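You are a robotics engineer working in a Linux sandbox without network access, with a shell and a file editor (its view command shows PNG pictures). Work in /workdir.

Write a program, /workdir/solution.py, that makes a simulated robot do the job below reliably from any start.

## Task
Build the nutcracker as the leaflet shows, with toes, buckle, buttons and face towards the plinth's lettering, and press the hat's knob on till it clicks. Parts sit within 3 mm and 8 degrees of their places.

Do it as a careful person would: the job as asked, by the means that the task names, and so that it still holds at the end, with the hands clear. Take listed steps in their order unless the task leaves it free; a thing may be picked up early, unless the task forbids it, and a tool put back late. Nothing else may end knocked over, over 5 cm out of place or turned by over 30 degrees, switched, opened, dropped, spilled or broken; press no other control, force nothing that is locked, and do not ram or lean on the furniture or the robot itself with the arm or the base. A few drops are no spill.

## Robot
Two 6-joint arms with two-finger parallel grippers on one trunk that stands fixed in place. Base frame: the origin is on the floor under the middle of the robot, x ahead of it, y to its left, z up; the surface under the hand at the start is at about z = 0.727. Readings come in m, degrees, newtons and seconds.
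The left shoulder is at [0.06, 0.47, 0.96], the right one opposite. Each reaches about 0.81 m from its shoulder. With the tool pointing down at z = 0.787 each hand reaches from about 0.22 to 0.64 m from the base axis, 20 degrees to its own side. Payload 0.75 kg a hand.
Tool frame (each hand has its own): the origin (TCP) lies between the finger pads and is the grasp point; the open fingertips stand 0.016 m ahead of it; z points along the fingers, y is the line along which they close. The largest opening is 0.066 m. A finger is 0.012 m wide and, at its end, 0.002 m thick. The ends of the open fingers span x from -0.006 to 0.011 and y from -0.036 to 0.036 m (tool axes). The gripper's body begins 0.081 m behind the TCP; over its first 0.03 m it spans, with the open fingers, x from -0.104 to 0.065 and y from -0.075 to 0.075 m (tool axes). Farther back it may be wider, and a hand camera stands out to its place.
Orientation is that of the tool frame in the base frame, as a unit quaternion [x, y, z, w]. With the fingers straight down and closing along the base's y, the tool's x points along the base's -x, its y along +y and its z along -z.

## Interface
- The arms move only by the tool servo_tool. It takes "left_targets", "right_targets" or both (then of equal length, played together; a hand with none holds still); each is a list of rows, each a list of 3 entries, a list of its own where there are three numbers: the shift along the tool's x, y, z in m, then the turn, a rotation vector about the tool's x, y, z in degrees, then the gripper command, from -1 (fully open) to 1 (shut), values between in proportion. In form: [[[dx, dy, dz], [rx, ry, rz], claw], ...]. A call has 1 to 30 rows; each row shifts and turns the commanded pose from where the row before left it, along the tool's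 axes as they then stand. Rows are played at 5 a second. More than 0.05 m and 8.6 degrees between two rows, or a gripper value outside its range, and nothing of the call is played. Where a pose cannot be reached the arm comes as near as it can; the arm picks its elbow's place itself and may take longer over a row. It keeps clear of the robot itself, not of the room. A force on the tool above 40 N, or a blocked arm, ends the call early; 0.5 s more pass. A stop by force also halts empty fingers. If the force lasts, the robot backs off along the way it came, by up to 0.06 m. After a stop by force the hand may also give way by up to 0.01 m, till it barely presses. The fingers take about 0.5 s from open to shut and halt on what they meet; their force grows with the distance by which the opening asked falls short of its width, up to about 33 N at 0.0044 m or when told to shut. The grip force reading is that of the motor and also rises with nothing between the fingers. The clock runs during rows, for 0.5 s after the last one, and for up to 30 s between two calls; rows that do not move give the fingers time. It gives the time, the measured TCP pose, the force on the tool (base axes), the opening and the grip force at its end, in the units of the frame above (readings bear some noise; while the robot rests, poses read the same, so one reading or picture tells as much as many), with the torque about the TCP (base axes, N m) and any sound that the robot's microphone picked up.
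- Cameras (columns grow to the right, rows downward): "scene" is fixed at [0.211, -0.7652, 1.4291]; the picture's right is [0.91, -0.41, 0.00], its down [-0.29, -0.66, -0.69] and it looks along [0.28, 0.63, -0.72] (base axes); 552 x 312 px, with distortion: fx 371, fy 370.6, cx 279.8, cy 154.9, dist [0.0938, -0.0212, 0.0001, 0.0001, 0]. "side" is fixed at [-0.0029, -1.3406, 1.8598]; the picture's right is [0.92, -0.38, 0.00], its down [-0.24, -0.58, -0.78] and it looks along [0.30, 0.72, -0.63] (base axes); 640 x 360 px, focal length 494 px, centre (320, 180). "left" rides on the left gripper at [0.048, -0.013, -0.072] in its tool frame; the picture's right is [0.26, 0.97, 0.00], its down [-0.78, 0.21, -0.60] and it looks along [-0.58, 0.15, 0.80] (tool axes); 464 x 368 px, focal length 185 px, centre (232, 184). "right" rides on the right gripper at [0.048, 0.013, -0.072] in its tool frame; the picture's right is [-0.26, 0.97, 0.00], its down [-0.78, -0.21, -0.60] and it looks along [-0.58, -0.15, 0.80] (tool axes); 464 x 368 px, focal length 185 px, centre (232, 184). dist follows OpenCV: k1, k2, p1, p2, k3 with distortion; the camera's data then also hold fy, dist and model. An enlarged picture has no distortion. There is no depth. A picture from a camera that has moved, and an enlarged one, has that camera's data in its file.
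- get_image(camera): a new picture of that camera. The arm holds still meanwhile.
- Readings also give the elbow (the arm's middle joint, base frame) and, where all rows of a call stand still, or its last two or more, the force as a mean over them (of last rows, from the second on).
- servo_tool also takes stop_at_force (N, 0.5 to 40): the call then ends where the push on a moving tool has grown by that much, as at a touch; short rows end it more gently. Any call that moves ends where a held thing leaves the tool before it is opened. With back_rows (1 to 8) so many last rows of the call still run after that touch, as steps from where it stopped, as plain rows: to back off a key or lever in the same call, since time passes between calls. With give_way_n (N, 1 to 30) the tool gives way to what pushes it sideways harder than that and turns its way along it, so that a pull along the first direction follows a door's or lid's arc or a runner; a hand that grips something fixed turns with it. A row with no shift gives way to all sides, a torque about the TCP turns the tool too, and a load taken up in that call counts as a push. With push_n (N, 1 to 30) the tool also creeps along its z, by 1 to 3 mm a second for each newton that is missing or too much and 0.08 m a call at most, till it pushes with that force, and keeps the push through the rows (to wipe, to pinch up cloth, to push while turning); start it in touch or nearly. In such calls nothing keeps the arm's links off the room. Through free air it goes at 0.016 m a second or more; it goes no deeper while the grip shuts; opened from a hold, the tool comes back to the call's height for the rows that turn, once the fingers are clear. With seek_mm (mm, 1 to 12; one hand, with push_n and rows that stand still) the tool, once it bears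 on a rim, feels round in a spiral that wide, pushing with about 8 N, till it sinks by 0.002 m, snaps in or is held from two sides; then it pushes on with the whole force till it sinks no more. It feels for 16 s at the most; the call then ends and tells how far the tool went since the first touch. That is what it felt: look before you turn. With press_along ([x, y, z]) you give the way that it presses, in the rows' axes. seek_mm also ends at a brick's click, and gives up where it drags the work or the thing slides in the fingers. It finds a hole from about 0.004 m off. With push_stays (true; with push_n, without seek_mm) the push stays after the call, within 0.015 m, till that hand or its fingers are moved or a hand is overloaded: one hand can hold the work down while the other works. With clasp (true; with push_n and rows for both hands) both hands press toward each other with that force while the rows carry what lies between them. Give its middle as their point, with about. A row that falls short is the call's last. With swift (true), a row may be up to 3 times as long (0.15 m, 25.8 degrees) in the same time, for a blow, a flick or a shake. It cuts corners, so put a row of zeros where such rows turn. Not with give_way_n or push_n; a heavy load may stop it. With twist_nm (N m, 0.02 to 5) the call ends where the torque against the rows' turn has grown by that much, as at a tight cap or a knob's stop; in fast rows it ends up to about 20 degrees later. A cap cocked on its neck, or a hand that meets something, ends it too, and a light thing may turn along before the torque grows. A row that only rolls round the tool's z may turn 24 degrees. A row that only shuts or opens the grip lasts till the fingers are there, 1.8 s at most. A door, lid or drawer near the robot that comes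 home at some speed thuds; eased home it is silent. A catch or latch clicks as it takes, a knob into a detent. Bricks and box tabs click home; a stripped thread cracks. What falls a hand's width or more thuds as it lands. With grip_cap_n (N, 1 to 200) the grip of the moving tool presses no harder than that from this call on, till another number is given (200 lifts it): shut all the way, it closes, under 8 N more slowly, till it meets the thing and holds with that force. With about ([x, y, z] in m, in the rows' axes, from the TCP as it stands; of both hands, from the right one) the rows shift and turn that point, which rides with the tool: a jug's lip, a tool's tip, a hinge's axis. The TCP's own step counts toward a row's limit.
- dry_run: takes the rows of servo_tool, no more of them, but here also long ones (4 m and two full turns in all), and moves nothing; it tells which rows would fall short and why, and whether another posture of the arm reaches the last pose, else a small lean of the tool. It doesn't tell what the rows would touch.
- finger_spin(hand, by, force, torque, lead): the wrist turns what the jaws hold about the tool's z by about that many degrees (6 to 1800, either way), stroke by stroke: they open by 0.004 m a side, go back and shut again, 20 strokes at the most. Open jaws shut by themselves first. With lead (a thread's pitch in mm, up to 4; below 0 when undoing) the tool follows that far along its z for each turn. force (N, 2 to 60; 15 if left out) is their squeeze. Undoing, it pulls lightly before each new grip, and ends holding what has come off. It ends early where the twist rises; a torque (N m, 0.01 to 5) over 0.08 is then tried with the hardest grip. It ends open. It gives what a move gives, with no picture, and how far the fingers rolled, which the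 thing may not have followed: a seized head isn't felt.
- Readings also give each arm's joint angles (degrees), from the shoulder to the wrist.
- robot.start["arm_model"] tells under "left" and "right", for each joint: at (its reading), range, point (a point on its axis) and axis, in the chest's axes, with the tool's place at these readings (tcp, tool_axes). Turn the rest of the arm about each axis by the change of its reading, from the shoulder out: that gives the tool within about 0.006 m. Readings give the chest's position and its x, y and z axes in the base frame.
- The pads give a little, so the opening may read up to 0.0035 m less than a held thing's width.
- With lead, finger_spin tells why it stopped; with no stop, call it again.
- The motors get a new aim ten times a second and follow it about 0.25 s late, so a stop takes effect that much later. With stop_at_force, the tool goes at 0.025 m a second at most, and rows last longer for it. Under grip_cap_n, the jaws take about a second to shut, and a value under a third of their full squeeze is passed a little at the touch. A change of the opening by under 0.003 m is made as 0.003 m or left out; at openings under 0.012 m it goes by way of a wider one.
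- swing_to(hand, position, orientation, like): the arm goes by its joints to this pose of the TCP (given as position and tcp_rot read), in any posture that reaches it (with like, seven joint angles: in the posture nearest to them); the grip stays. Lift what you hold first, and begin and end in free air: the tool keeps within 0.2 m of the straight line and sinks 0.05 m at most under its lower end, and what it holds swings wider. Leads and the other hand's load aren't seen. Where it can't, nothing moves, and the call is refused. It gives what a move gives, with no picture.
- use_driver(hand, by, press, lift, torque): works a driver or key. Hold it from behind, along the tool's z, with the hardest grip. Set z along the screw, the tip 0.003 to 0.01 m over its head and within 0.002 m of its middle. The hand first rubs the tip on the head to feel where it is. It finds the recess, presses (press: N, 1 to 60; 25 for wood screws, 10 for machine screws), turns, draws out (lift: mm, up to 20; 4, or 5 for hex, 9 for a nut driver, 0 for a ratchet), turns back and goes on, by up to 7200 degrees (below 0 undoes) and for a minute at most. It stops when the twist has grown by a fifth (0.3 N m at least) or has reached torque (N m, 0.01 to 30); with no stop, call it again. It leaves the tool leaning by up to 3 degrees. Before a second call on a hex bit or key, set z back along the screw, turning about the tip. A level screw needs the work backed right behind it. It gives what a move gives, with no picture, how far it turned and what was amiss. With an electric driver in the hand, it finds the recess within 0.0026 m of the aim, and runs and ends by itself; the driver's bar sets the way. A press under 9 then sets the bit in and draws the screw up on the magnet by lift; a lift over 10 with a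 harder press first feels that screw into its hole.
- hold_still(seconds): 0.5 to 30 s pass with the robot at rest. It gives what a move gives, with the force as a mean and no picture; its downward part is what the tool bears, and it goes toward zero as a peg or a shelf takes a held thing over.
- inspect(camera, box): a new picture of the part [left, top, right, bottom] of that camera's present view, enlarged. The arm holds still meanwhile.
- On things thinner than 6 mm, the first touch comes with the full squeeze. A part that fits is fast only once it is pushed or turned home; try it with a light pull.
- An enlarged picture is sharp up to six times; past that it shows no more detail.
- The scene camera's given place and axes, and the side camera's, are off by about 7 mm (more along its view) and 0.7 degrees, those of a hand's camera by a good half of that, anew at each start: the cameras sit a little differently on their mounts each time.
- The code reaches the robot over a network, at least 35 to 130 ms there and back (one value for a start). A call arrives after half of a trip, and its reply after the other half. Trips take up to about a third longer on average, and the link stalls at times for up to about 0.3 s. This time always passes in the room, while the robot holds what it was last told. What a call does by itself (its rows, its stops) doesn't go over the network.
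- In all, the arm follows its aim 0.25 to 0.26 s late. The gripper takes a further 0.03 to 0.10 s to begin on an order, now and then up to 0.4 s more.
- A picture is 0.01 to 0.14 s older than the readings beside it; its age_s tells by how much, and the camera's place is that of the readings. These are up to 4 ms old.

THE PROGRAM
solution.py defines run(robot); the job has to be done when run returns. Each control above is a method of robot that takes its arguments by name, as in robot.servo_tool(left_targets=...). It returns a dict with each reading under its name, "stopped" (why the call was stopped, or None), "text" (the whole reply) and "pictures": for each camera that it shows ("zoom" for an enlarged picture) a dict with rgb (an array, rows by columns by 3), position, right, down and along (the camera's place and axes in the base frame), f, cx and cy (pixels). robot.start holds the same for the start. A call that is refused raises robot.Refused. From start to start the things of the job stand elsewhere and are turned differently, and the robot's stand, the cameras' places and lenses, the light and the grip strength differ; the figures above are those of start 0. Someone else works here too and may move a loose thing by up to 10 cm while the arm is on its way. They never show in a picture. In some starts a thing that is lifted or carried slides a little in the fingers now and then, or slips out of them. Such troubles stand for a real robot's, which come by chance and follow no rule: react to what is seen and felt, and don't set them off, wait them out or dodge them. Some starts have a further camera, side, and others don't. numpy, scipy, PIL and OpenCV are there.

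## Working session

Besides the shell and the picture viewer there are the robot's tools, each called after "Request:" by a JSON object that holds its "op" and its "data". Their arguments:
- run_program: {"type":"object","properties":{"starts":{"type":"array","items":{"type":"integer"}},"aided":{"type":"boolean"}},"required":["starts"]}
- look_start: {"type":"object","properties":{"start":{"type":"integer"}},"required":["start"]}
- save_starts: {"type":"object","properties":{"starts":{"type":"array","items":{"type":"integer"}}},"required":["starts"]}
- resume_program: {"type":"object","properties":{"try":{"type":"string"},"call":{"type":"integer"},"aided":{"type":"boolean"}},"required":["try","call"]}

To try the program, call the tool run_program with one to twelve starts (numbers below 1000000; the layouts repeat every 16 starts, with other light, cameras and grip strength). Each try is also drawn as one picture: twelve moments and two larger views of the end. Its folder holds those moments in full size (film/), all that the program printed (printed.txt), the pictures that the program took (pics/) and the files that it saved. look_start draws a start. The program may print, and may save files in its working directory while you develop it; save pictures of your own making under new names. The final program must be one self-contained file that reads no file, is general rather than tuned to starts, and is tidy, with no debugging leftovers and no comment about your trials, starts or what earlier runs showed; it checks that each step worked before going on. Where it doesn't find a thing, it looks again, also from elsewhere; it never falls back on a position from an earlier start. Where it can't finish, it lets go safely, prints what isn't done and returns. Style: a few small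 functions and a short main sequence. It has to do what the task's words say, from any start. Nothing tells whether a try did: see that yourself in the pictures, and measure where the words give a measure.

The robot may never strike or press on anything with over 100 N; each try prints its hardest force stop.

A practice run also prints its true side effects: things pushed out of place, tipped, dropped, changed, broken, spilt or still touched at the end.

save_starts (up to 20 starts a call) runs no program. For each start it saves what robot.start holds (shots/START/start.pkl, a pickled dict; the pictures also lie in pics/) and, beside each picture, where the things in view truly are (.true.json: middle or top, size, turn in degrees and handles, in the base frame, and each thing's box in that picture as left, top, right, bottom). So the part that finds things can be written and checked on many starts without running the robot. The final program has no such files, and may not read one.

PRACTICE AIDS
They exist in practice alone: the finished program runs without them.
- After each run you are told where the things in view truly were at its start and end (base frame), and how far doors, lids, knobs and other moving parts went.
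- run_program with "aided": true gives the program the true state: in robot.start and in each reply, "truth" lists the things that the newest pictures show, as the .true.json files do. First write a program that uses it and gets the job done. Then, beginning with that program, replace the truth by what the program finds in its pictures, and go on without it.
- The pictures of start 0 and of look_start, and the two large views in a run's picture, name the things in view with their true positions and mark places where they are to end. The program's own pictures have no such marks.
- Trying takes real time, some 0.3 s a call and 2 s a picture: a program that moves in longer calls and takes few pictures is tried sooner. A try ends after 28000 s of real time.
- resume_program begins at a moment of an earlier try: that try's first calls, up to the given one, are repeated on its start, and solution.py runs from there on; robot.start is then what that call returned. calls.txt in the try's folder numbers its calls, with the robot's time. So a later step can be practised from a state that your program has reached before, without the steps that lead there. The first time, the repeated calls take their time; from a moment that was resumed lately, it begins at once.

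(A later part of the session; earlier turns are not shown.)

```bash
cd /workdir && cat src/i_handling.py src/b_parts.py src/g_calibration.py
```

```text
# ---------------------------------------------------------------- taking and putting down

def see_resting(bench, arm, part, reach):
    """Measure where a part rests before the fingers."""
    views = [bench.shoot(arm).close_up(part.corners)]
    before = part.pose  #DEV
    seen = search(views, part, bench.scene(), [part.pose], grid(reach, MM, (X, Y)), 1.5 * MM, spread(10, 10, 0.5, 1, 1, 5))
    trace('observe', 'resting', views, bench.scene(), [part], [before], [seen])  #DEV
    if seen < STILL_THERE:
        raise Trouble(f'the {part.name} is no longer in its place')


def track(bench, arm, part, views):
    """Measure a part that may have slid and turned between the fingers; rates the fit."""
    tool = arm.pose
    axes = np.kron(np.eye(2), tool[:3, :3])
    poses = list(tool @ spin(Y, np.array([0, -15, 15]) * DEG) @ inv(tool) @ part.pose)
    poses += list(part.pose @ spin(Z, np.array([-35, -15, 15, 35]) * DEG)) * (part.name in ('boot', 'skirt', 'chest'))
    for step in (MM, 2.5 * MM):
        seen = search(views, part, bench.scene(), poses, grid(12 * step, step, tool[:3, [0, 2]].T), step,
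                      axes @ spread(3, 1, 3, 8, 8, 8) @ axes.T, [view.eye for view in views[1:]])
        if seen > SEEN:
            break
    part.pose = part.pose @ likely_turns(views, part, bench.scene())[0]
    arm.in_hand = inv(tool) @ part.pose
    return seen


def clasp(arm, part, grasp):
    """Shut the fingers on a part, which centres it between them."""
    arm.held, arm.in_hand = part, inv(arm.pose) @ part.pose
    arm.in_hand[1, 3] -= (arm.in_hand @ grasp)[1, 3]
    arm.grip(arm.opening)
    trace('grip', arm.opening - GAP, arm.read('grip_width'), arm.read('grasp_force'))  #DEV


def unclasp(arm):
    arm.held = None
    arm.grip(arm.read('grip_width') + 1.7 * GAP)


def lift_clear(bench, arm):
    """Raise the held part till it is clear of everything, pegs included."""
    start, balls = arm.pose, carried(arm.held.pose, arm.held.shape.balls)
    height = next((h for h in np.arange(0, 0.13, 0.01) if clearance(balls + [0, 0, h, 0], bench.scene(arm.held)) > 15 * MM), 0)
    arm.slide(raised(start, height + 10 * MM), 10 * MM)


def back_off(arm):
    arm.slide(arm.pose @ pose(at=-BACK * Z))


def take(bench, arm, part, grasp, width):
    arm.opening = min(width + GAP, OPEN)
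    bench.travel(bench.other(arm), PARK)
    bench.travel(arm, arm.inverse(part.pose @ grasp @ pose(at=-BACK * Z)))
    see_resting(bench, arm, part, 12 * MM)
    tool = part.pose @ grasp
    arm.slide(tool @ pose(at=-0.8 * BACK * Z))
    arm.slide(tool, 10 * MM)
    see_resting(bench, arm, part, 4 * MM)
    arm.settle(pose(tool[:3, :3], (part.pose @ grasp)[:3, 3]), MM)
    up, ahead = drawn_out(part.name, part.pose) * [Z, X]
    arm.taken_at = pose(at=ahead) @ arm.pose, part.corners[:, 2].min()
    clasp(arm, part, grasp)
    for shift in (up, ahead):
        arm.slide(pose(at=shift) @ arm.pose, 6 * MM)
    lift_clear(bench, arm)


def can_hold(bench, arm, places):
    """Whether the arm can hold its part at each of the poses, with room for the hand."""
    joints = arm.inverse(places @ inv(arm.in_hand))
    hand = arm.balls(joints, arm.opening)[..., :-len(arm.held.shape.balls), :]
    return (slack(arm, joints, 5 * DEG) > -2 * DEG) & (clearance(hand, bench.scene(arm.held)) > -MM)


def put_down(bench, arm, *wanted):
    """Set the held part down as its grip allows: in the wanted pose, in a free place, or where it was taken."""
    part, places = arm.held, np.array([*wanted, *bench.stands(arm.held)])
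    views = [bench.shoot(arm).close_up(part.corners)]
    before = part.pose  #DEV
    seen = track(bench, arm, part, views)
    trace('observe', 'held', views, bench.scene(), [part], [before], [seen])  #DEV
    suited = places[can_hold(bench, arm, places) & can_hold(bench, arm, raised(places, LIFT))]
    tool, ground = (suited[0] @ inv(arm.in_hand), bench.board.pose[2, 3]) if len(suited) else arm.taken_at
    tool = raised(tool, ground - apply(tool @ arm.in_hand, part.shape.corners)[:, 2].min())
    bench.travel(arm, arm.inverse(raised(tool, LIFT)))
    arm.slide(raised(tool, 4 * MM), 10 * MM)
    arm.move(arm.inverse(raised(tool, -2 * MM)), learning=0)
    unclasp(arm)
    back_off(arm)


# ---------------------------------------------------------------- fitting a part

def sight(bench, arm, part, base):
    """Measure a part and what it goes on together, with both cameras; the rest of the work shifts with the latter."""
    shots, before, steady = [bench.shoot(arm), bench.shoot(bench.other(arm))], base.pose, spread(2, 2, 0.7, 0.3, 0.3, 2)
    of_part, of_base = ([shot.close_up(body.corners) for shot in shots] for body in (part, base))
    was = [part.pose, base.pose]  #DEV
    seen = [search(of_base, base, bench.scene(), [before], grid(12 * MM, MM, (X, Y)), 1.5 * MM, steady, shots[1:]),
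            track(bench, arm, part, of_part)]
    priors = {part: (part.pose, spread(2, 3)), base: (base.pose, steady), shots[1]: (shots[1].pose, spread(1, 0.2))}
    fit(of_part + of_base, [part, base], bench.scene(), priors, 1.5 * MM)
    trace('observe', 'sight', of_part + of_base, bench.scene(), [part, base], was, seen[::-1])  #DEV
    found, base.pose = base.pose, before
    if min(seen) < STILL_THERE:
        raise Trouble(f'the {part.name} or the {base.name} is not where it should be')
    bench.shift_work(moved(before, offset(before, found) * [1, 1, 1, 0, 0, base is bench.plinth]) @ inv(before))
    base.pose, arm.in_hand = found, inv(arm.pose) @ part.pose


def over(arm, place, height):
    """The tool pose that holds the part at a height over a place."""
    return place @ pose(at=height * Z) @ inv(arm.in_hand)


def height_over(arm, place):
    return (inv(place) @ arm.held.pose)[2, 3]


def approach(bench, arm, place, heights):
    """Bring the held part to each of the heights over a place, if it lies in the fingers so that it can go there."""
    turn = norm(offset(arm.held.pose, place)[3:])
    if turn > 35 * DEG or not can_hold(bench, arm, np.array([place, raised(place, heights[-1])])).all():
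        raise Trouble(f'the {arm.held.name} has shifted too far in the fingers')
    for height in heights:
        arm.slide(over(arm, place, height), 7 * MM)
        trace('step', 'near', arm, place)  #DEV


def push_home(arm, place):
    """Ease the held part down to its place, stirring it where it sticks."""
    stalls = 0
    while (height := height_over(arm, place)) > 0.5 * MM and stalls < 3:
        arm.move(arm.inverse(over(arm, place, max(height - 6 * MM, -2 * MM))), learning=0)
        trace('step', 'down', arm, place)  #DEV
        if height_over(arm, place) < 1.8 * MM:
            break
        if height_over(arm, place) > height - 2 * MM:
            arm.press(over(arm, place, height_over(arm, place)), 2 + stalls, (1 + stalls) * MM)
            trace('step', 'stir', arm, place)  #DEV
        stalls = stalls + 1 if height_over(arm, place) > height - MM else 0


def press_on(arm):
    """Press the held part down ever harder till it clicks, keeping the figure from leaning."""
    start, aside = arm.pose, np.zeros(3)
    for force in range(2, 28, 2):
        if arm.heard_click:
            break
        arm.press(start, force, aside=aside)
        aside += 0.7 * offset(arm.pose, start)[:3] * [1, 1, 0]
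        trace('press', force, fmt(offset(start, arm.pose)[:3] * 1000), fmt(arm.read('wrist_force')))  #DEV


def thread(bench, arm, base, seat, entry):
    """Bring the held part over its seat, under the other arm's camera, and slide it down."""
    part = arm.held
    bench.travel(arm, arm.inverse(over(arm, base.pose @ seat, entry + HOVER)))
    points = np.vstack([part.corners, apply(base.pose @ seat, part.shape.corners)])
    ahead = [over(arm, base.pose @ seat, height) @ pose(at=-back * Z) for height, back in ((entry / 2, 0), (0, 0), (0, BACK))]
    bench.face(bench.other(arm), [part, base], points, [bench.shoot(arm).frame], ahead=ahead)
    sight(bench, arm, part, base)
    for _ in range(5):
        approach(bench, arm, base.pose @ seat, (entry + 14 * MM, entry + 9 * MM))
        sight(bench, arm, part, base)
        approach(bench, arm, base.pose @ seat, (entry + 5 * MM, entry + 2 * MM))
        push_home(arm, base.pose @ seat)
        if height_over(arm, base.pose @ seat) < entry - 4 * MM:
            return
        arm.slide(over(arm, base.pose @ seat, entry + HOVER))
    raise Trouble(f'the {part.name} does not go onto the {base.name}')


def mount(bench, arm, base, seat, entry):
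    """Fit the held part and let go of it."""
    thread(bench, arm, base, seat, entry)
    if arm.held.name == 'knob':
        press_on(arm)
    arm.relax()
    unclasp(arm)
    back_off(arm)


def sits(bench, arm, part):
    """Whether a part, which that arm's camera faces, is in the place that the leaflet's next step shows."""
    _, base, seat, _ = bench.step
    if norm(offset(base.pose @ seat, part.pose)[:3]) > 10 * MM:
        return False
    bench.face(bench.other(arm), [part, base], part.corners, [bench.shoot(arm).frame])
    sight(bench, arm, part, base)
    miss = inv(base.pose @ seat) @ part.pose
    turn = norm(offset(pose(), miss)[3:]) if part.name in KEYED else norm(miss[:3, 2] - Z)
    trace('SITS', part.name, fmt([*miss[:3, 3] * 1000, turn / DEG]))  #DEV
    if part.name == 'knob':
        return any(arm.heard_click for arm in bench.arms)
    return norm(miss[:3, 3]) < 2.2 * MM and turn < (3.3 if part.name == 'boot' else 4.5) * DEG


# ---------------------------------------------------------------- the kit (mm; every front faces -y)

def disc(paint, radius, low, high, **more):
    return paint, lathe((radius, low), (radius, high), **more)


def peg(radius, low, high, at=(0, 0)):
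    return 'wood', lathe((radius, low), (radius, high - 1.2), (radius - 1, high), at=at)


def stud(paint, angle, height, *profile):
    """A round solid that sticks out level from the axis, at an angle from the front."""
    return paint, apply(pose(Z * angle * DEG, height * Z) @ spin(X, np.pi / 2), lathe(*profile))


def wrapped(angles, heights):
    """Points on the side of the head."""
    return np.stack([21.3 * np.sin(angles * DEG), -21.3 * np.cos(angles * DEG), heights], -1)


def decal(paint, corners):
    """A patch of paint on the head, from its corners (angle, height)."""
    rim = np.linspace(corners, np.roll(corners, 1, 0), 4, endpoint=False).reshape(-1, 2)
    return paint, wrapped(*rim.T)


def slab(paint, xs, ys, zs, spacing=1000):
    return Shape(spacing, (paint, block(xs, ys, zs)))


SIDES = (-1, 1)
BOARD = slab('grey', (-330, 330), (-150, 150), (-12, 0), 5)
LEAFLET = Shape(1000, ('white', block((-215, 215), (3.5, 197), (0, 2)) + block((-215, 215), (150, 197), (268,))))
PLINTH = Shape(2, ('green', block((-85, 85), (-59.9, 59.9), (0, 29.7))), disc('wood', 17.1, 20, 29.72, at=(55, -25)),
               *[peg(3, 29.7, 125, (14 * s, 10)) for s in SIDES])
TOE = (5.5, 0.3), (6.5, 0.5), (7.3, 1.05), (7.8, 1.85), (8, 2.8), (8, 8.5), (7.77, 9.7), (7.07, 10.75), (6, 11.45), (4.8, 11.7)
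FACE = [(paint, np.array(corners) * (side, 1)) for paint, *corners in (
    ('black', (0, 17.3), (29, 16.1), (25, 19.5), (0, 20.6)), ('black', (29, 16.1), (42, 21.8), (25, 19.5)),
    ('black', (9, 35.3), (23, 36.8), (23, 38), (9, 36.4)), ('black', (38, 35.3), (23, 36.8), (23, 38), (38, 36.4)),
    ('red', (0, 9.2), (25, 9.2), (25, 15.6), (0, 15.6)), ('white', (0, 10.3), (22, 10.3), (22, 14.6), (0, 14.6)),
    ('blue', (18, 29), (29, 29), (29, 32), (18, 32))) for side in SIDES]
SHAPES = dict(
    boot=Shape(1, disc('black', 12, 0.3, 37), disc('gold', 12.5, 36, 41.8), disc('hole', 3.25, 0.28, 41.82),
               ('black', [point for at in itertools.product((-0.9, 0.9), (0, -19)) for point in lathe(*TOE, at=at)])),
    leg=Shape(1, ('white', lathe((10.8, 0), (11.6, 0.9), (11.6, 39), (10.8, 39.9))), disc('hole', 3.1, -0.02, 39.92),
              disc('chalk', 10.8, -0.01, 1)),
    skirt=Shape(1, ('red', lathe((29, 0), (29, 23.5), (26, 24), oval=0.72)), disc('black', 29.25, 14.7, 23.5, oval=0.72),
                ('gold', block((-6, 6), (-22.4, -15), (14.3, 23.2))), ('wood', block((-9.9, 9.9), (-5.9, 5.9), (24.1, 34.5)))),
    chest=Shape(1, disc('red', 25.8, 0, 47, oval=0.77), peg(5, 54.7, 67),
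                ('red', block((-52, 52), (-6.4, 6.4), (47, 54.7)) + block((-45.6, 45.6), (-12.8, 12.8), (47, 54.7))),
                *[disc('gold', 26.5, z - 0.8, z + 0.8, oval=0.77, arc=(-28, 28)) for z in (10, 23, 36)],
                *[disc('wood', 8.7, 48, 54.72, at=(39 * s, 0)) for s in SIDES],
                *[disc('none', 7.7, 46.98, 54.74, at=(39 * s, 0)) for s in SIDES]),
    arm=Shape(1, disc('white', 7.4, 0, 11.7), disc('gold', 7.4, 11.7, 16.6), disc('red', 7.4, 16.6, 62),
              ('gold', lathe((11, 62), (11, 74), (7, 78)))),
    head=Shape(1, disc('white', 21.15, 1, 41), ('pale', lathe((20, 0), (21.1, 1), (21.1, 41), (20.1, 42))), peg(5, 42, 52),
               disc('hole', 6, -0.04, 5), disc('skin', 21.22, 8.9, 40.8, arc=(-61, 61)), disc('red', 21.29, 9.2, 15.6, arc=(-25, 25)),
               stud('skin', 0, 23.6, (3, 20), (1.8, 26.8)), *[stud('blue', 23.4 * s, 30.4, (2.15, 20), (2.15, 21.3)) for s in SIDES],
               *[decal(*patch) for patch in FACE[:4]], disc('white', 21.36, 10.3, 14.6, arc=(-22, 22))),
    hat=Shape(1, ('black', lathe((21, 0), (22, 1), (22, 38.9), (20.1, 41))), disc('black', 24, 0.9, 3.85),
              disc('gold', 22.05, 6.8, 12), disc('pale', 20.1, 30, 41.02), peg(3, 41, 49)),
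    knob=Shape(0.8, ('gold', lathe((7, 0), (7.9, 1), (7.9, 13.5), (6.5, 17), (2, 23))), disc('hole', 3.4, -0.02, 5)),
    drum=Shape(1, ('gold', lathe((15.2, 0), (15.9, 3.7))), disc('blue', 15.9, 3.7, 30.7), disc('gold', 16, 30.7, 34.9),
               disc('white', 16, 34.9, 35)))

# Where each kind can be gripped, the best place first: the height on its axis, and its half widths there along x and y.
WAISTS = dict(boot=[(32, 12, 12)], leg=[(28, 11.6, 11.6), (15, 11.6, 11.6)], skirt=[(18, 29, 21.5), (32.5, 11.5, 11.5)],
              chest=[(34, 25.8, 20), (63, 5, 5)], arm=[(71, 11, 11)], head=[(28, 21, 21), (49, 5, 5)],
              hat=[(26, 22, 22)], knob=[(10, 8, 8)], drum=[(26, 16, 16)])
KEYED = ('boot', 'skirt', 'chest', 'head')

# The leaflet's steps: the part, what it goes on, its seat there, and how far it slides down to that seat.
STEPS = [('boot', 'plinth', (-14, 10, 30), 95), ('boot', 'plinth', (14, 10, 30), 95),
         ('leg', 'plinth', (-14, 10, 72), 53), ('leg', 'plinth', (14, 10, 72), 53),
         ('skirt', 'plinth', (0, 10, 112), 13), ('chest', 'skirt', (0, 0, 24.3), 10.7),
         ('arm', 'chest', (-39, 0, -7), 62), ('arm', 'chest', (39, 0, -7), 62),
         ('head', 'chest', (0, 0, 55), 12), ('hat', 'head', (0, 0, 42), 10), ('knob', 'hat', (0, 0, 41), 8),
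         ('drum', 'plinth', (55, -25, 22), 8)]


# ---------------------------------------------------------------- calibrating the arms on the plinth

Fix = collections.namedtuple('Fix', 'shot eye weight')


def green_patches(view, height):
    """Poses of the plinth that would explain the green patches in a view."""
    red, green, blue = np.log(view.smooth + 40.0).transpose(2, 0, 1)
    mask = cv2.morphologyEx(np.uint8(green - np.maximum(red, blue) > 0.08), cv2.MORPH_OPEN, np.ones((3, 3)))
    for contour in cv2.findContours(mask, cv2.RETR_EXTERNAL, cv2.CHAIN_APPROX_SIMPLE)[0]:
        rays, eye = view.rays(contour[:, 0]), view.eye.pose[:3, 3]
        ground = eye + rays * (height + 20 * MM - eye[2]) / np.minimum(rays[:, 2:], -0.01)
        middle, sides, angle = cv2.minAreaRect(ground[:, :2].astype(np.float32))
        if 0.07 < min(sides) < 0.2 and 0.12 < max(sides) < 0.25:
            yield from (pose(Z * (angle + turn) * DEG, (*middle, height)) for turn in range(0, 360, 90))


def fixes_in(bench, views):
    """Where the cameras were in the plinth's frame, for those of the views that show the plinth."""
    for view in views:
        probe, shot = Body(PLINTH, bench.plinth.pose), view.eye
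        guesses = [probe.pose, *green_patches(view, probe.pose[2, 3])]
        seen = search([view], probe, [probe], guesses, grid(20 * MM, 4 * MM), 4 * MM, spread(20, 4))
        if seen > 0.35 and view.shows(probe.corners[:8]).sum() > 4:
            outlines, covariance = fit([view], [probe], [probe], {shot: (shot.pose, spread(15, 3))}, 2 * MM)
            trace('fix', seen, support(outlines, probe))  #DEV
            if support(outlines, probe) > 0.6:
                yield Fix(shot, inv(probe.pose) @ shot.pose, np.linalg.cholesky(inv(covariance + inv(BY_JOINTS))).T)


def adjust(bench, fixes):
    """Find the plinth's pose and the errors of the arms that explain the fixes; gives the fixes that agree."""
    if not fixes:
        raise Trouble('the plinth was not found')
    fixes = sorted(fixes, key=lambda fix: fix.shot.arm.side)
    plinth = fixes[-1].shot.expected @ inv(fixes[-1].eye)
    plinth = pose(Z * np.arctan2(plinth[1, 0], plinth[0, 0]), plinth[:3, 3])
    start = [(arm.offsets, arm.mount, arm.shoulder) for arm in bench.arms]

    def misses(change):
        bench.plinth.pose, doubts, found = moved(plinth, np.r_[change[:3], 0, 0, change[3]]), [], []
        for arm, (offsets, mount, shoulder), own in zip(bench.arms, start, change[4:].reshape(2, 3, 6)):
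            arm.offsets, arm.mount, arm.shoulder = offsets + own[0], moved(mount, own[1]), moved(shoulder, own[2])
            doubts += [arm.offsets / DEG / (0.7, 0.5, 0.5, 3, 2, 3),
                       offset(arm.likely_mount[0], arm.mount) @ np.sqrt(arm.likely_mount[1]),
                       offset(arm.given_shoulder, arm.shoulder) @ np.sqrt(spread(3, 0.3))]
            if its := [(fix.shot.motors, fix.eye, fix.weight) for fix in fixes if fix.shot.arm is arm]:
                motors, eyes, weights = map(np.array, zip(*its))
                errors = offset(arm.forward(motors + arm.offsets) @ arm.mount, bench.plinth.pose @ eyes)
                found += list((weights @ errors[..., None])[..., 0])
        return np.concatenate(found + doubts)

    best = least_squares(misses, np.zeros(40), loss='soft_l1', f_scale=2, x_scale=0.01, max_nfev=20)
    worst = np.abs(misses(best.x)).reshape(-1, 6).max(1)[:len(fixes)]
    trace('adjust', worst)  #DEV
    return fixes if worst.max() < 7 else adjust(bench, [fix for fix, miss in zip(fixes, worst) if miss < worst.max()])


def measure_mount(arm, views):
    """Measure where a camera sits on its hand from how it sees the fingers."""
    eye, hands = Body(None, arm.mount), {view: jaws(pose(), view.eye.width) for view in views if view.eye.arm is arm}
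    eye.pose = pose(at=-sum(next(sweep([view.through(eye)], hand[:2], hand, grid(10 * MM, MM), MM))[0]
                            for view, hand in hands.items()) / len(hands)) @ eye.pose
    for reach in np.array([2, 0.8, 0.4]) * MM:
        outlines = [outline for view, hand in hands.items()
                    for outline in outlines_of([view.through(eye)], hand[:2], hand, reach)]
        solve(outlines, {eye: (arm.mount, spread(3, 0.4))}, reach * np.geomspace(1, 0.3, 5))
    arm.likely_mount = eye.pose, spread(0.15, 0.15, 0.3, 0.15, 0.15, 0.1)


def circle_plinth(bench, arm):
    """Close views of the plinth from postures that differ as much as can be."""
    bench.travel(bench.other(arm), PARK)
    arm.opening, done = OPEN, list(TOUR)
    postures = viewpoints(arm, bench.plinth.corners, (0.22, 0.34), bench.obstacles(arm))
    for _ in postures[:10]:
        done.append(max(postures, key=lambda joints: norm((joints - done) * [2, 2, 2, 1, 1, 0.5], axis=1).min()))
        bench.travel(arm, done[-1])
        yield bench.shoot(arm).close_up(bench.plinth.corners)


def calibrate(bench):
    """Learn how the arms truly stand from the plinth, anew if that was moved meanwhile; gives views of the table."""
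    for _ in range(3):
        views = bench.tour()
        fixes = adjust(bench, list(fixes_in(bench, views)))
        for arm in bench.arms[::-1]:
            wanted = 9 - sum(fix.shot.arm is arm for fix in fixes)
            fixes += itertools.islice(fixes_in(bench, circle_plinth(bench, arm)), wanted)
            measure_mount(arm, views)
        fixes = adjust(bench, fixes)
        trace('calibrated', bench, 0, fixes)  #DEV
        if min(sum(fix.shot.arm is arm for fix in fixes) for arm in bench.arms) > 6:
            for view in views:
                view.eye.pose = view.eye.expected
            return views
    raise Trouble('the plinth was not seen well enough')
```

```bash
cd /workdir && cat src/d_arm.py src/e_planning.py; ls runs/052_start422 | head -20; df -h . | tail -1
```

```text
# ---------------------------------------------------------------- the arms

UPPER_ARM, FOREARM, HAND = np.array([0.05955, 0, 0.3]), 0.3, 0.1997
LOW, HIGH = np.array([[-60, -100, 24, -168, 8, -172], [150, 69.3, 172, 168, 123.5, 172]]) * DEG
STIFFNESS = np.array([43, 265, 227, 78, 37, 10])  # N m / rad
DRAG = np.array([0.12, 0.8, 0.45, 0.25, 0.25, 0.3]) * DEG  # how far friction keeps each joint behind its aim
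SAG = np.array([0, -1, -0.35, 0, 0, 0]) * DEG  # what makes up for the arm's weight, to within a degree
OPEN = 66 * MM


def rod(first, last):
    """Balls ([x, y, z, radius], given in mm) from first to last, close enough to form a rod."""
    first, span, shares = np.array(first), np.subtract(last, first), [0]
    while shares[-1] < 1:
        shares.append(shares[-1] + max(3, first[3] + span[3] * shares[-1]) / norm(span[:3]))
    return (first + np.outer(np.minimum(shares, 1), span)) * MM


def finger(side):
    wedge = block((-1.35, 8.65), (0, 1.5), (16,)) + block((-21.15, 19.15), (5.6, 26), (-38,))
    window = [(x, (16 - z) * 0.1037 + y, z) for x, z in ((2.35, -1.6), (-10.75, -37.5), (9.25, -37.5)) for y in (-0.02, 1)]
    return Shape(1.5, *[('black', np.array(points) * [1, side, 1]) for points in (wedge, window)])


def knuckle(side):
    points = [(x + 17.6, z, y - 51.5) for x, y, z in lathe((12, 5), (12, 27))[::3]]
    points += block((-20.4, 20.6), (4, 25), (-37,)) + block((-29.4,), (5, 27), (-55, -75))
    return Shape(1000, ('black', np.array(points) * [1, side, 1]))


JAWS = [(side, piece(side)) for piece in (finger, knuckle) for side in SIDES]
PALM = Shape(1000, *[('black', block(*size)) for size in (((-32, 36), (-75, 75), (-103, -77)),
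                                                          ((-112, -60), (-24, 24), (-135, -90)),
                                                          ((-70, 25), (-35, 35), (-220, -100)))])
SLEEVE = slab('black', (0, 300), (-35, 35), (-35, 35))
FINGER_BALLS = np.vstack([rod((3.7 + 4.2 * k, 0.9, 15.2, 0.9), (10.5 * k - 1, 15.8, -38, 10.4)) for k in (-1, 0, 1)]
                         + [rod((-18, 16, z, 12), (18, 16, z, 12)) for z in (-52, -70)])
PALM_BALLS = np.vstack([rod((x, -60, -89, 21), (x, 60, -89, 21)) for x in (-16, 20)]
                       + [rod((53, -13, -85, 20), (53, 13, -85, 20)), rod((-30, 0, -110, 33), (-88, 0, -112, 33)),
                          rod((-20, 0, -140, 55), (-20, 0, -195, 55))])
SLEEVE_BALLS = rod((0, 0, 0, 45), (270, 0, 0, 45))


def jaws(tool, width):
    return [Body(shape, tool @ pose(at=side * Y * width / 2)) for side, shape in JAWS]


def carried(T, balls):
    """The balls (..., ball, 4) of a frame at the poses T (..., 4, 4)."""
    centres = balls[..., :3] @ np.swapaxes(T[..., :3, :3], -1, -2) + T[..., None, :3, 3]
    return np.concatenate([centres, np.broadcast_to(balls[..., 3:], centres[..., :1].shape)], -1)


def finger_balls(opening):
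    balls = FINGER_BALLS + np.asarray(opening)[..., None, None] * [0, 0.5, 0, 0]
    return np.concatenate([balls, balls * [1, -1, 1, 1]], -2)


class Trouble(Exception):
    """A step did not go as planned."""


class Arm:
    """One arm with its camera. Its joints are the motors' readings plus offsets that calibrate() finds."""

    def __init__(self, robot, side):
        self.robot, self.side, self.reading = robot, side, robot.start
        self.sign = 1 if side == 'left' else -1
        self.shoulder = self.given_shoulder = pose(at=(0.06, 0.47 * self.sign, 0.96))
        self.aim, self.limits = (np.delete(robot.start['arm_model'][side][key], 2, 0).T * DEG for key in ('at', 'range'))
        self.sag, self.drag, self.way = SAG, DRAG, np.ones(6)
        self.offsets, self.opening = np.zeros(6), OPEN
        self.mount = self.given_mount = inv(self.pose) @ camera_pose(robot.start['pictures'][side])
        self.likely_mount = self.mount, spread(4, 0.4)
        self.lens = View(robot.start['pictures'][side], None)
        self.held, self.in_hand, self.taken_at, self.heard_click = None, None, None, False

    def links(self, joints):
        """Poses of the forearm and the tool at the joint angles (..., 6)."""
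        q, up, ahead = np.moveaxis(joints, -1, 0), -self.sign * Z, -self.sign * X
        elbow = self.shoulder @ spin(up, q[0]) @ spin(Y, q[1]) @ pose(at=UPPER_ARM) @ spin(Y, q[2] - np.pi / 2)
        wrist = elbow @ pose(at=FOREARM * X) @ spin(ahead, q[3]) @ spin(Y, q[4]) @ spin(ahead, q[5])
        return elbow, wrist @ pose(Y * np.pi / 2, HAND * X)

    def forward(self, joints):
        return self.links(joints)[1]

    def inverse(self, T):
        """Joint angles for tool poses (..., 4, 4); out of reach, the elbow comes out straight."""
        T = inv(self.shoulder) @ T
        x, y, z = np.moveaxis(T[..., :3, 3] - HAND * T[..., :3, 2], -1, 0)
        upper, crook, out = norm(UPPER_ARM), np.arctan2(UPPER_ARM[0], UPPER_ARM[2]), np.hypot(x, y)
        bend = np.arccos(np.clip((out ** 2 + z ** 2 - upper ** 2 - FOREARM ** 2) / (2 * upper * FOREARM), -1, 1))
        lean = np.arctan2(out, z) - np.arctan2(FOREARM * np.sin(bend), upper + FOREARM * np.cos(bend))
        M = spin(Y, np.pi / 2 - lean - bend) @ spin(Z, -np.arctan2(y, x)) @ T @ spin(Y, -np.pi / 2)
        return np.stack([-self.sign * np.arctan2(y, x), lean - crook, bend + crook,
                         -self.sign * np.arctan2(M[..., 1, 0], -M[..., 2, 0]), np.arccos(np.clip(M[..., 0, 0], -1, 1)),
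                         -self.sign * np.arctan2(M[..., 0, 1], M[..., 0, 2])], -1)

    def read(self, name):
        return np.array(self.reading[f'{self.side}_{name}'])

    def motors(self, T):
        """The motors' angles at which the robot reports the tool pose T."""
        return self.inverse(self.shoulder @ inv(self.given_shoulder) @ T)

    @property
    def joints(self):
        return self.motors(pose(Rotation.from_quat(self.read('tcp_rot')).as_matrix(), self.read('position'))) + self.offsets

    @property
    def pose(self):
        return self.forward(self.joints)

    def balls(self, joints, opening):
        """Balls that enclose the forearm, the hand and its load at the joint angles (..., 6)."""
        forearm, tool = self.links(joints)
        balls = [carried(tool, finger_balls(opening)), carried(tool, PALM_BALLS), carried(forearm, SLEEVE_BALLS)]
        if self.held:
            balls.append(carried(tool @ self.in_hand, self.held.shape.balls))
        return np.concatenate(balls, -2)

    def bodies(self, joints):
        """The fingers, the hand and the forearm at the joint angles."""
        forearm, tool = self.links(joints)
        return jaws(tool, self.read('grip_width')) + [Body(PALM, tool), Body(SLEEVE, forearm)]

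    def preview(self, joints, in_the_way=()):
        """The frame that the camera would have at the joint angles."""
        eye = Body(None, self.forward(joints) @ self.mount)
        eye.blockers = [*jaws(self.forward(joints), self.opening), *in_the_way]
        return self.lens.through(eye)

    def note(self, reading):
        """Take in the reply to a move."""
        self.reading = reading
        trace('reading', self)  #DEV
        self.heard_click |= 'snap' in str(reading.get('heard'))
        if reading['stopped']:
            self.aim = self.joints - self.offsets
        if part := self.held:
            part.pose = self.pose @ self.in_hand
            if self.read('grip_width') < 4 * MM:
                self.held = None
                raise Trouble(f'the {part.name} is not in the fingers')
        if reading['stopped']:
            raise Trouble(f'the {self.side} arm was stopped: {reading["stopped"]}')

    def play(self, aims):
        """Command the motors through a list of joint angles, a row each."""
        aims = np.clip(aims, self.limits[0] + 0.1 * DEG, self.limits[1] - 0.1 * DEG)
        poses = self.forward(np.vstack([self.aim, aims]))
        claw = 1.0 if self.held else float(np.clip(1 - 2 * self.opening / OPEN, -1, 1))
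        rows = [[step[:3, 3].tolist(), Rotation.from_matrix(step[:3, :3]).as_rotvec(degrees=True).tolist(), claw]
                for step in inv(poses[:-1]) @ poses[1:]]
        try:
            reading = self.robot.servo_tool(**{f'{self.side}_targets': rows})
        except self.robot.Refused as refusal:
            raise Trouble(f'a move of the {self.side} arm was refused: {refusal}') from refusal
        self.aim = aims[-1]
        self.note(reading)

    def anchor(self):
        """Command the present aim outright, so that the errors of relative rows do not add up."""
        T = self.given_shoulder @ inv(self.shoulder) @ self.forward(self.aim)
        try:
            self.note(self.robot.swing_to(hand=self.side, position=T[:3, 3].tolist(),
                                          orientation=Rotation.from_matrix(T[:3, :3]).as_quat().tolist(),
                                          like=np.insert(self.aim / DEG, 2, 0).tolist()))
        except self.robot.Refused as refusal:
            trace('REFUSED', str(refusal)[:200])  #DEV
            self.play([self.aim] * 2)

    def glide(self, aim, pace=1.0, rest=2):
        """Ease the motors to an aim."""
        poses = self.forward(np.linspace(self.aim, aim, 9))
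        steps = offset(poses[:-1], poses[1:]) * 8 * np.pi / 2
        count = int(max(norm(steps[:, :3], axis=1).max() / 0.045, norm(steps[:, 3:], axis=1).max() / (8 * DEG),
                        np.abs(aim - self.aim).max() / (7 * DEG)) / pace) + 1
        if count + rest > 30:
            self.glide((self.aim + aim) / 2, pace, 0)
            return self.glide(aim, pace, rest)
        share = (1 - np.cos(np.pi * np.minimum(np.arange(1, count + rest + 1) / count, 1))) / 2
        self.play(self.aim + share[:, None] * (aim - self.aim))

    def move(self, joints, pace=0.3, learning=0.6):
        """Go to joint angles, aiming past them by the lag that each joint has shown in that direction."""
        self.way = np.where(np.abs(joints - self.joints) > 0.03 * DEG, np.sign(joints - self.joints), self.way)
        lead = self.sag + self.way * self.drag - self.offsets
        self.glide(joints + lead, pace, 1)
        miss, before = learning * np.clip(self.aim - lead - self.joints, -DEG, DEG), self.drag
        self.drag = np.clip(before + self.way * miss / 2, 0.3 * DRAG, 1.4 * DRAG)
        self.sag = np.clip(self.sag + miss - self.way * (self.drag - before), SAG - DEG, SAG + DEG)

    def slide(self, goal, step=15 * MM):
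        """Go straight to a tool pose, correcting the course after every step."""
        start = self.pose
        span = offset(start, goal)
        count = int(max(norm(span[:3]), 0.1 * norm(span[3:])) / step + 0.99)
        for k in range(1, count + 1):
            stop = moved(start, span * k / count)
            self.move(self.inverse(stop))
            trace('lag', offset(stop, self.pose)[2])  #DEV
            if span[2] < 0 and offset(stop, self.pose)[2] > 12 * MM:
                raise Trouble(f'something is in the way under the {self.side} hand')

    def settle(self, goal, tolerance, tries=8):
        """Correct the tool's position till it is within tolerance of the goal, or twice that in height."""
        for _ in range(tries):
            if norm(offset(self.pose, goal)[:3] * [1, 1, 0.5]) < tolerance:
                return
            self.move(self.inverse(goal))
            trace('settle', self, goal)  #DEV

    def press(self, goal, force, stir=0.0, aside=(0, 0, 0)):
        """Push down from a tool pose with a force, circling out to stir, in the way that the soft joints give."""
        joints = self.inverse(goal)
        jacobian = offset(goal, self.forward(joints + 1e-4 * np.eye(6)))[:, :3] / 1e-4
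        by_force = jacobian / STIFFNESS[:, None]
        by_shift = by_force @ inv(jacobian.T @ by_force)
        down = self.sag + np.sign(self.inverse(raised(goal, -MM)) - joints) * self.drag
        aim = joints - self.offsets + down - force * by_force[:, 2] + by_shift @ aside
        self.glide(aim, 0.3, 1)
        if stir:
            circles = spin(Z, np.arange(20))[:, :3, 0] * np.interp(np.arange(20), (0, 6, 13, 19), (0, 1, 1, 0))[:, None]
            self.play(aim + stir * circles @ by_shift.T)

    def relax(self):
        """Take the strain off the joints, so that the hand stays put when it lets go."""
        self.glide(self.joints - self.offsets + self.sag, 0.3, 1)

    def grip(self, opening):
        self.opening = min(opening, OPEN)
        self.play([self.aim] * 3)


class Shot(Body):
    """An arm's camera where it stands now."""

    def __init__(self, arm, in_the_way):
        self.arm, self.in_the_way = arm, in_the_way
        self.motors, self.width = arm.joints - arm.offsets, arm.read('grip_width')
        super().__init__(None, self.expected)
        self.frame = arm.lens.through(self)

    @property
    def expected(self):
        """The camera's pose by the arm's joints."""
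        return self.arm.forward(self.motors + self.arm.offsets) @ self.arm.mount

    @property
    def blockers(self):
        return jaws(self.pose @ inv(self.arm.mount), self.width) + self.in_the_way

    def picture(self, box):
        return self.arm.robot.inspect(camera=self.arm.side, box=np.round(box, 2).tolist())['pictures']['zoom']

    def panorama(self):
        """All that the camera sees, joined from four enlarged quarters."""
        half = np.tile(self.frame.size / 2, 2)
        quarters = [[self.picture(half * (x, y, x + 1, y + 1)) for x in (0, 1)] for y in (0, 1)]
        rgb = join(*[join(left['rgb'], right['rgb'], 1) for left, right in quarters], 0)
        return View({**quarters[0][0], 'rgb': rgb}, self)

    def close_up(self, points, margin=15 * MM):
        """An enlarged view of the points and so much around them."""
        size, (pixels, depth) = self.frame.size, self.frame.project(points)
        pixels = np.clip(pixels, 0, size)
        share = (np.ptp(pixels, axis=0) + 2 * margin * self.frame.f / depth.mean()) / size
        half = size / 2 * np.clip(share.max(), 1 / 6, 1)
        middle = np.clip((pixels.min(0) + pixels.max(0)) / 2, half, size - half)
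        return View(self.picture(np.r_[middle - half, middle + half]), self)


# ---------------------------------------------------------------- planning

PARK = np.array([0, -35, 100, 0, 95, 0]) * DEG
TOUR = np.array([[5, -20, 125, 15, 35, 155], [-5, 15, 80, 10, 115, -5], [20, 10, 80, -15, 100, -80],
                 [55, 25, 65, -20, 60, -140], [45, -10, 120, -35, 40, -130]]) * DEG
RAISES = np.array([[0, s, e, 0, 0, 0] for s, e in ((0, 0), (-7, 0), (-20, 0), (-15, 22), (-35, 20), (-55, 45))]) * DEG
TURNS = spin(Z, np.arange(0, 360, 10) * DEG)
BACK, LIFT, HOVER, GAP = 50 * MM, 40 * MM, 20 * MM, 10 * MM
GUARD = 15 * MM  # the robot keeps its hands so far from its own stand
RANDOM = np.random.default_rng(0)


def slack(arm, joints, stretch=0.0):
    """How far the motors are from their nearest limit, if the elbow may stretch so much farther than it should."""
    motors = joints - arm.offsets
    return np.minimum(motors - LOW + [0, 0, stretch, 0, 0, 0], HIGH - motors).min(-1)


def route(arm, goal, obstacles):
    """Joint angles to pass through on a short way to the goal that keeps well clear of the obstacles."""
    start = arm.joints
    least = min(0, *clearance(arm.balls(np.array([start, goal]), arm.opening), obstacles)) - MM
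    above = [*(start + RAISES[1:]), *(goal + RAISES[1:]), PARK]
    strays = [end + RANDOM.normal(0, 15 * DEG, 6) for end in (start, goal) for _ in range(7)]
    for stops, margin in (([], 25 * MM), (above, least), (above + strays, least)):
        nodes = np.array([start, goal] + [np.clip(stop, LOW + arm.offsets, HIGH + arm.offsets) for stop in stops])
        pairs = np.triu_indices(len(nodes), 1)
        balls = arm.balls(np.linspace(nodes[pairs[0]], nodes[pairs[1]], 30), arm.opening)
        steps = norm(np.gradient(balls[..., ::9, :3], axis=0), axis=-1).max(-1)
        gaps = clearance(balls, obstacles, 45 * MM)
        costs, narrowest = np.zeros((2, len(nodes), len(nodes)))
        costs[pairs] = 0.1 + (steps * (1 + 300 * np.exp((steps / 2 - gaps) / (5 * MM)))).sum(0)
        narrowest[pairs] = narrowest[pairs[::-1]] = gaps.min(0)
        following, path = dijkstra(costs, False, 1, True)[1], [0]
        while path[-1] != 1:
            path.append(following[path[-1]])
        if narrowest[path[:-1], path[1:]].min() > margin:
            return nodes[path[1:]]
    raise Trouble(f'no free way for the {arm.side} arm')


def viewpoints(arm, points, distances, obstacles):
    """Postures from which the arm's camera has all the points in its frame."""
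    tools = np.tile(np.eye(4), (8000, 1, 1))
    tools[:, :3, :3] = Rotation.random(len(tools), RANDOM).as_matrix()
    in_tool = arm.mount[:3, 3] + RANDOM.uniform(*distances, (len(tools), 1)) * [-0.32, 0, 0.95]
    tools[:, :3, 3] = (points.min(0) + points.max(0)) / 2 - (tools[:, :3, :3] @ in_tool[..., None])[..., 0]
    joints = arm.inverse(tools)
    joints = joints[(slack(arm, joints) > 0) & (joints[:, 2] > 35 * DEG) & (np.abs(joints[:, 3]) < 110 * DEG)]
    joints = joints[clearance(arm.balls(joints, arm.opening), obstacles, 40 * MM) > 35 * MM]
    return [q for q in joints[:200] if arm.preview(q).shows(points, 15).all()]


def close_viewpoints(arm, points, obstacles):
    postures = viewpoints(arm, points, (0.14, 0.3), obstacles)
    return (postures if len(postures) > 20 else postures + viewpoints(arm, points, (0.3, 0.45), obstacles))[:70]


def grasps_at(kind, height, wide, narrow):
    """Tool poses round one waist of a part, their jaw widths and their costs."""
    depths = {8 * MM: 0, 3.5 * MM: 0.6, 3 * MM - narrow / 3: 16}  # how far the fingertips pass the axis, and its cost
    leans = [spin(Y, np.pi - lean * DEG) for lean in range(0, 151, 10)]
    hands = [spin(Z, roll) @ pose(at=(-3.7 * MM, 0, depth - 16 * MM)) for roll in (0, np.pi) for depth in depths]
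    length = SHAPES[kind].corners[:, 2].max()
    holds = [raised(lean, height) for lean in leans] + [raised(spin(X, np.pi / 2), length / 2)]
    poses = TURNS[:, None] @ np.array([hold @ hand for hold in holds for hand in hands])
    across, along, endwise = np.moveaxis(np.abs(poses[..., :3, 1]), -1, 0)
    widths = 2 * np.hypot(wide * across, narrow * along) + length * endwise
    costs = (np.resize(list(depths.values()), poses.shape[1]) + 0.25 * np.arccos(-poses[..., 2, 2]) ** 2 + 3 * endwise
             + (wide > narrow) * (20 * along ** 2 * across + 1.5) * across)
    part = [Body(SHAPES[kind], pose())]
    closed = clearance(carried(poses, finger_balls(widths)), part, 0.0) > -1.5 * MM
    entering = np.min([clearance(carried(poses @ pose(at=-Z * BACK * k), finger_balls(widths + GAP)), part, 6 * MM)
                       for k in np.linspace(0.15, 1, 6)], 0)
    costs += 4 * np.exp(1 - entering / MM) + 3 * ~(np.roll(closed, 1, 0) & np.roll(closed, -1, 0))
    return poses, widths, np.where(closed & (entering > MM) & (widths < OPEN - 6 * MM), costs, np.inf)


@functools.cache
def grasps(kind):
    """Tool poses in a part's frame (by turn about its axis and by style), their jaw widths and their costs."""
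    poses, widths, costs = zip(*[grasps_at(kind, *np.array(waist) * MM) for waist in WAISTS[kind]])
    return np.hstack(poses), np.hstack(widths), np.hstack([cost + 3 * rank for rank, cost in enumerate(costs)])


def drawn_out(kind, T):
    """How far a part at the pose T has to go up, and then ahead, to come out from under the robot's stand."""
    corners = apply(T, SHAPES[kind].corners)
    ahead, headroom = 0.19 - corners[:, 0].min(), STAND.corners[:, 2].min() - corners[:, 2].max()
    return (ahead > 0) * (ahead * X + np.clip(headroom - 4 * MM, 0, 16 * MM) * Z)


def grasp_costs(arm, kind, T, lift, obstacles):
    """What it costs the arm to take or leave a part at the pose T with each of its grasps."""
    (poses, widths, own), shares = grasps(kind), (0, 0.15, 0.35, 0.6, 1)
    joints = arm.inverse(np.array([T @ poses @ pose(at=-Z * BACK * k) for k in shares]
                                  + [pose(at=drawn_out(kind, T) + lift * k * Z) @ T @ poses for k in shares]))
    usable = np.isfinite(own) & (slack(arm, joints).min(0) > 0) & (np.ptp(joints, axis=0).max(-1) < 70 * DEG)
    openings = [np.minimum(widths + GAP, OPEN)] * 5 + [widths] * 5
    usable[usable] = clearance(arm.balls(joints[0, usable], widths[usable]), obstacles, 2 * MM) > MM
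    gaps = np.min([clearance(arm.balls(q[usable], opening[usable]), obstacles, 12 * MM) for q, opening in zip(joints, openings)], 0)
    costs = np.full(own.shape, np.inf)
    strain = 2 * np.exp(-slack(arm, joints[:, usable], -5 * DEG).min(0) / (8 * DEG))
    held_off = GUARD - clearance(arm.balls(joints[0, usable], widths[usable]), [STAND], GUARD)
    costs[usable] = np.where(gaps > MM, (5 * MM / gaps) ** 2 + strain + held_off / MM, np.inf)
    return costs + own / 2


def stations(arms, kind, T, any_turn, lift, obstacles):
    """The pose T, or all its turns about the part's axis, each with its costs by arm and grasp."""
    costs = np.array([grasp_costs(arm, kind, T, lift, obstacles) for arm in arms])
    return [(T @ turn, np.roll(costs, -k, 1)) for k, turn in enumerate(TURNS if any_turn else TURNS[:1])]


def cheapest_carry(start, goals, rests):
    """Of the ways from the costs start to a goal, by way of up to two rests: the cost and the first carry."""
    places = goals + rests
    costs = np.array([costs.ravel() for _, costs in places], np.float32)
    onward = np.r_[np.zeros(len(goals)), np.full(len(rests), np.inf)].astype(np.float32)
    for _ in range(2):
        onward[len(goals):] = 2 + (costs[len(goals):] + (costs + onward[:, None]).min(0)).min(1)
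    total = costs + onward[:, None] + start.ravel().astype(np.float32)
    place, choice = np.unravel_index(total.argmin(), total.shape)
    return total[place, choice], np.unravel_index(choice, start.shape), places[place][0], place < len(goals)
calls.txt
film
film.png
pics
printed.txt
solution.py
/dev/vda        252G   15G   67G  18% /
```

```bash
cd /workdir && head -c 600 runs/052_start422/calls.txt; echo; sed -n 870,900p runs/052_start422/calls.txt | cut -c1-150; ls runs/052_start422/pics | head -12; ls runs/052_start422/pics | wc -l; cat runs/052_start422/pics/$(ls runs/052_start422/pics | grep zoom.json | head -1); cat runs/052_start422/printed.txt; cat tmp/s2.py; cat tmp/pc.py; ls shots | tr '\n' ' '
```

```text
1 4.4 s servo_tool
2 5.2 s swing_to
3 9.2 s servo_tool
4 13.3 s servo_tool
5 14.1 s swing_to
6 14.2 s inspect
7 14.2 s inspect
8 14.3 s inspect
9 14.4 s inspect
10 18.4 s servo_tool
11 22.6 s servo_tool
12 23.3 s swing_to
13 23.4 s inspect
14 23.5 s inspect
15 23.6 s inspect
16 23.6 s inspect
17 28.6 s servo_tool
18 29.4 s swing_to
19 29.4 s inspect
20 29.5 s inspect
21 29.6 s inspect
22 29.6 s inspect
23 34.6 s servo_tool
24 35.4 s swing_to
25 35.4 s inspect
26 35.5 s inspect
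27 35.5 s inspect
28 35.6 s inspect
29 38.4 s servo_tool
30 39.1 s swing_to
31 39.2 s inspect
32 39.2 s inspect
33 39.
870 1512.3 s swing_to
871 1515.7 s servo_tool
872 1516.5 s swing_to
873 1516.5 s inspect
874 1519.7 s servo_tool
875 1524.3 s servo_tool
876 1525.0 s swing_to
877 1528.6 s servo_tool
878 1531.6 s servo_tool
879 1532.3 s swing_to
880 1532.6 s inspect
881 1537.3 s servo_tool
882 1541.1 s servo_tool
883 1541.9 s swing_to
884 1545.7 s servo_tool
885 1549.8 s servo_tool
886 1550.6 s swing_to
887 1550.7 s inspect
888 1550.7 s inspect
889 1550.8 s inspect
890 1551.0 s inspect
891 1555.0 s servo_tool
892 1559.2 s servo_tool
893 1560.0 s swing_to
894 1560.0 s inspect
895 1560.1 s inspect
896 1560.2 s inspect
897 1560.3 s inspect
898 1565.2 s servo_tool
899 1566.0 s swing_to
900 1566.0 s inspect
000_left.json
000_left.png
000_right.json
000_right.png
000_scene.json
000_scene.png
000_side.json
000_side.png
008_zoom.json
008_zoom.png
009_zoom.json
009_zoom.png
1686
{"position": [0.4255, 0.4148, 1.1234], "right": [-0.1278, -0.9701, 0.2062], "down": [-0.9917, 0.1217, -0.0421], "along": [0.0156, -0.2099, -0.9776], "f": 370.5, "cx": 464.0, "cy": 368.0, "age_s": 0.033}Trouble: the head is not where it was seen.
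Trouble: the head is not where it was seen.
Trouble: the head is not where it was seen.
Trouble: no head is to be seen.
Trouble: no head is to be seen.
Trouble: no head is to be seen.
Not fitted: head, hat, knob, drum.
"""s2.py [-p kind] RUN.. : replay saved surveys against the truth"""
from devrun import *
A=sys.argv[1:]; show=A[1].split(',') if A[0]=='-p' else []; A=A[2:] if show else A; pics=[]
for d in sorted(sum((glob.glob(f'runs/{a}*') for a in A),[])):
    _,TR=pickle.load(open(d+'/lag.pkl','rb'))
    for f in sorted(glob.glob(d+'/survey*.pkl'),key=lambda f:int(f.split('survey')[1][:-4]))[:int(os.environ.get('N',1))]:
        call=int(f.split('survey')[1][:-4]); b,V=restore(f); F=[]; HOOK['survey']=lambda b,v,found:F.extend(found); HOOK['work']=lambda *a:0; t0=time.process_time(); b.refuted=[]; find_work(b,V); find_furnishings(b,V); find_parts(b,V,[],int(os.environ.get('S',2))); R={p:r for r,p in F}
        tr={}
        for _,c,T in TR:
            if call-130<c<=call:
                for k in SHAPES:
                    x=[t for t in T if t['name'].endswith(k)]
                    if len(x)>=len(tr.get(k,[])): tr[k]=x
        tr=[(k,t) for k in tr for t in tr[k] if min([norm(t['centre']-q.middle) for q in b.built if q.name==k]+[1])>.015]; out=[]
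        for k,t in tr:
            m=[p for p in b.loose if p.name==k and norm(p.middle-t['centre'])<.018]
            if not m: out.append(f"MISS:{k}{fmt(t['centre'][:2],2)}best{max([r for r,p in F if p.name==k and norm(p.middle-t['centre'])<.018]+[0]):.2f}")
            elif abs(np.degrees(np.arccos(m[0].pose[2,2]))-t['tilt'])>20: out.append(f'TILT:{k}{R[m[0]]*100:.0f}({np.degrees(np.arccos(m[0].pose[2,2])):.0f}/{t["tilt"]})')
            elif R[m[0]]<.45 or k=='head': out.append(f'{k}{R[m[0]]*100:.0f}')
        false=sorted([(r,p) for r,p in F if all(norm(p.middle-t['centre'])>.035 for k,t in tr)],key=lambda x:-x[0])
        print(d[5:],call,*out,'| false',*[f'{p.name}{r*100:.0f}'+'!'*(p in b.loose) for r,p in false[:3]],f'cpu{time.process_time()-t0:.0f}',flush=True)
        for k in show:
            for x in [p.middle for p in b.loose if p.name==k and R[p]<.55]+[np.array(t['centre']) for kk,t in tr if kk==k and not any(p.name==k and norm(p.middle-t['centre'])<.018 for p in b.loose)]:
                pics+=[cv2.resize(draw(v,scale=2,bodies=b.loose,scene=b.scene()),(300,300)) for v in clear_views(b,V,np.r_[x[:2],b.board.pose[2,3]+.006])]
if pics: mont(pics[:18],'/workdir/tmp/o.jpg',3 if len(pics)<10 else 6,1 if len(pics)<10 else .75)
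"""pc.py RUNDIR cols scale call.. : the pictures that these calls took"""
import sys,glob,cv2,numpy as np; sys.path.insert(0,'tmp'); from mont import mont
d=glob.glob(f'runs/{sys.argv[1].replace("_","_start")}')[0]; calls=[int(l.split()[0]) for l in open(d+'/calls.txt') if 'inspect' in l]; F=sorted(glob.glob(d+'/pics/*zoom*.png'),key=lambda f:int(f.split('/')[-1].split('_')[0])); P=[]
print(len(calls),len(F),F[:2])
for c in map(int,sys.argv[4:]):
    im=cv2.imread(F[calls.index(c)])[...,::-1].copy(); cv2.putText(im,str(c),(5,25),0,.9,(255,0,255),2); P.append(im)
mont(P,'tmp/o.jpg',int(sys.argv[2]),float(sys.argv[3]))
0 1 10 104 11 12 120 13 14 15 16 17 18 19 2 20 21 22 23 24 25 26 27 28 29 3 30 31 4 40 45 5 56 6 61 7 72 77 8 88 9 93 
```

Request:
{"op": "save_starts", "data": {"starts": [422]}}

```text
shots/422: start.pkl, pics/000_scene.true.json, pics/000_right.true.json, pics/000_left.true.json, pics/000_side.true.json
```

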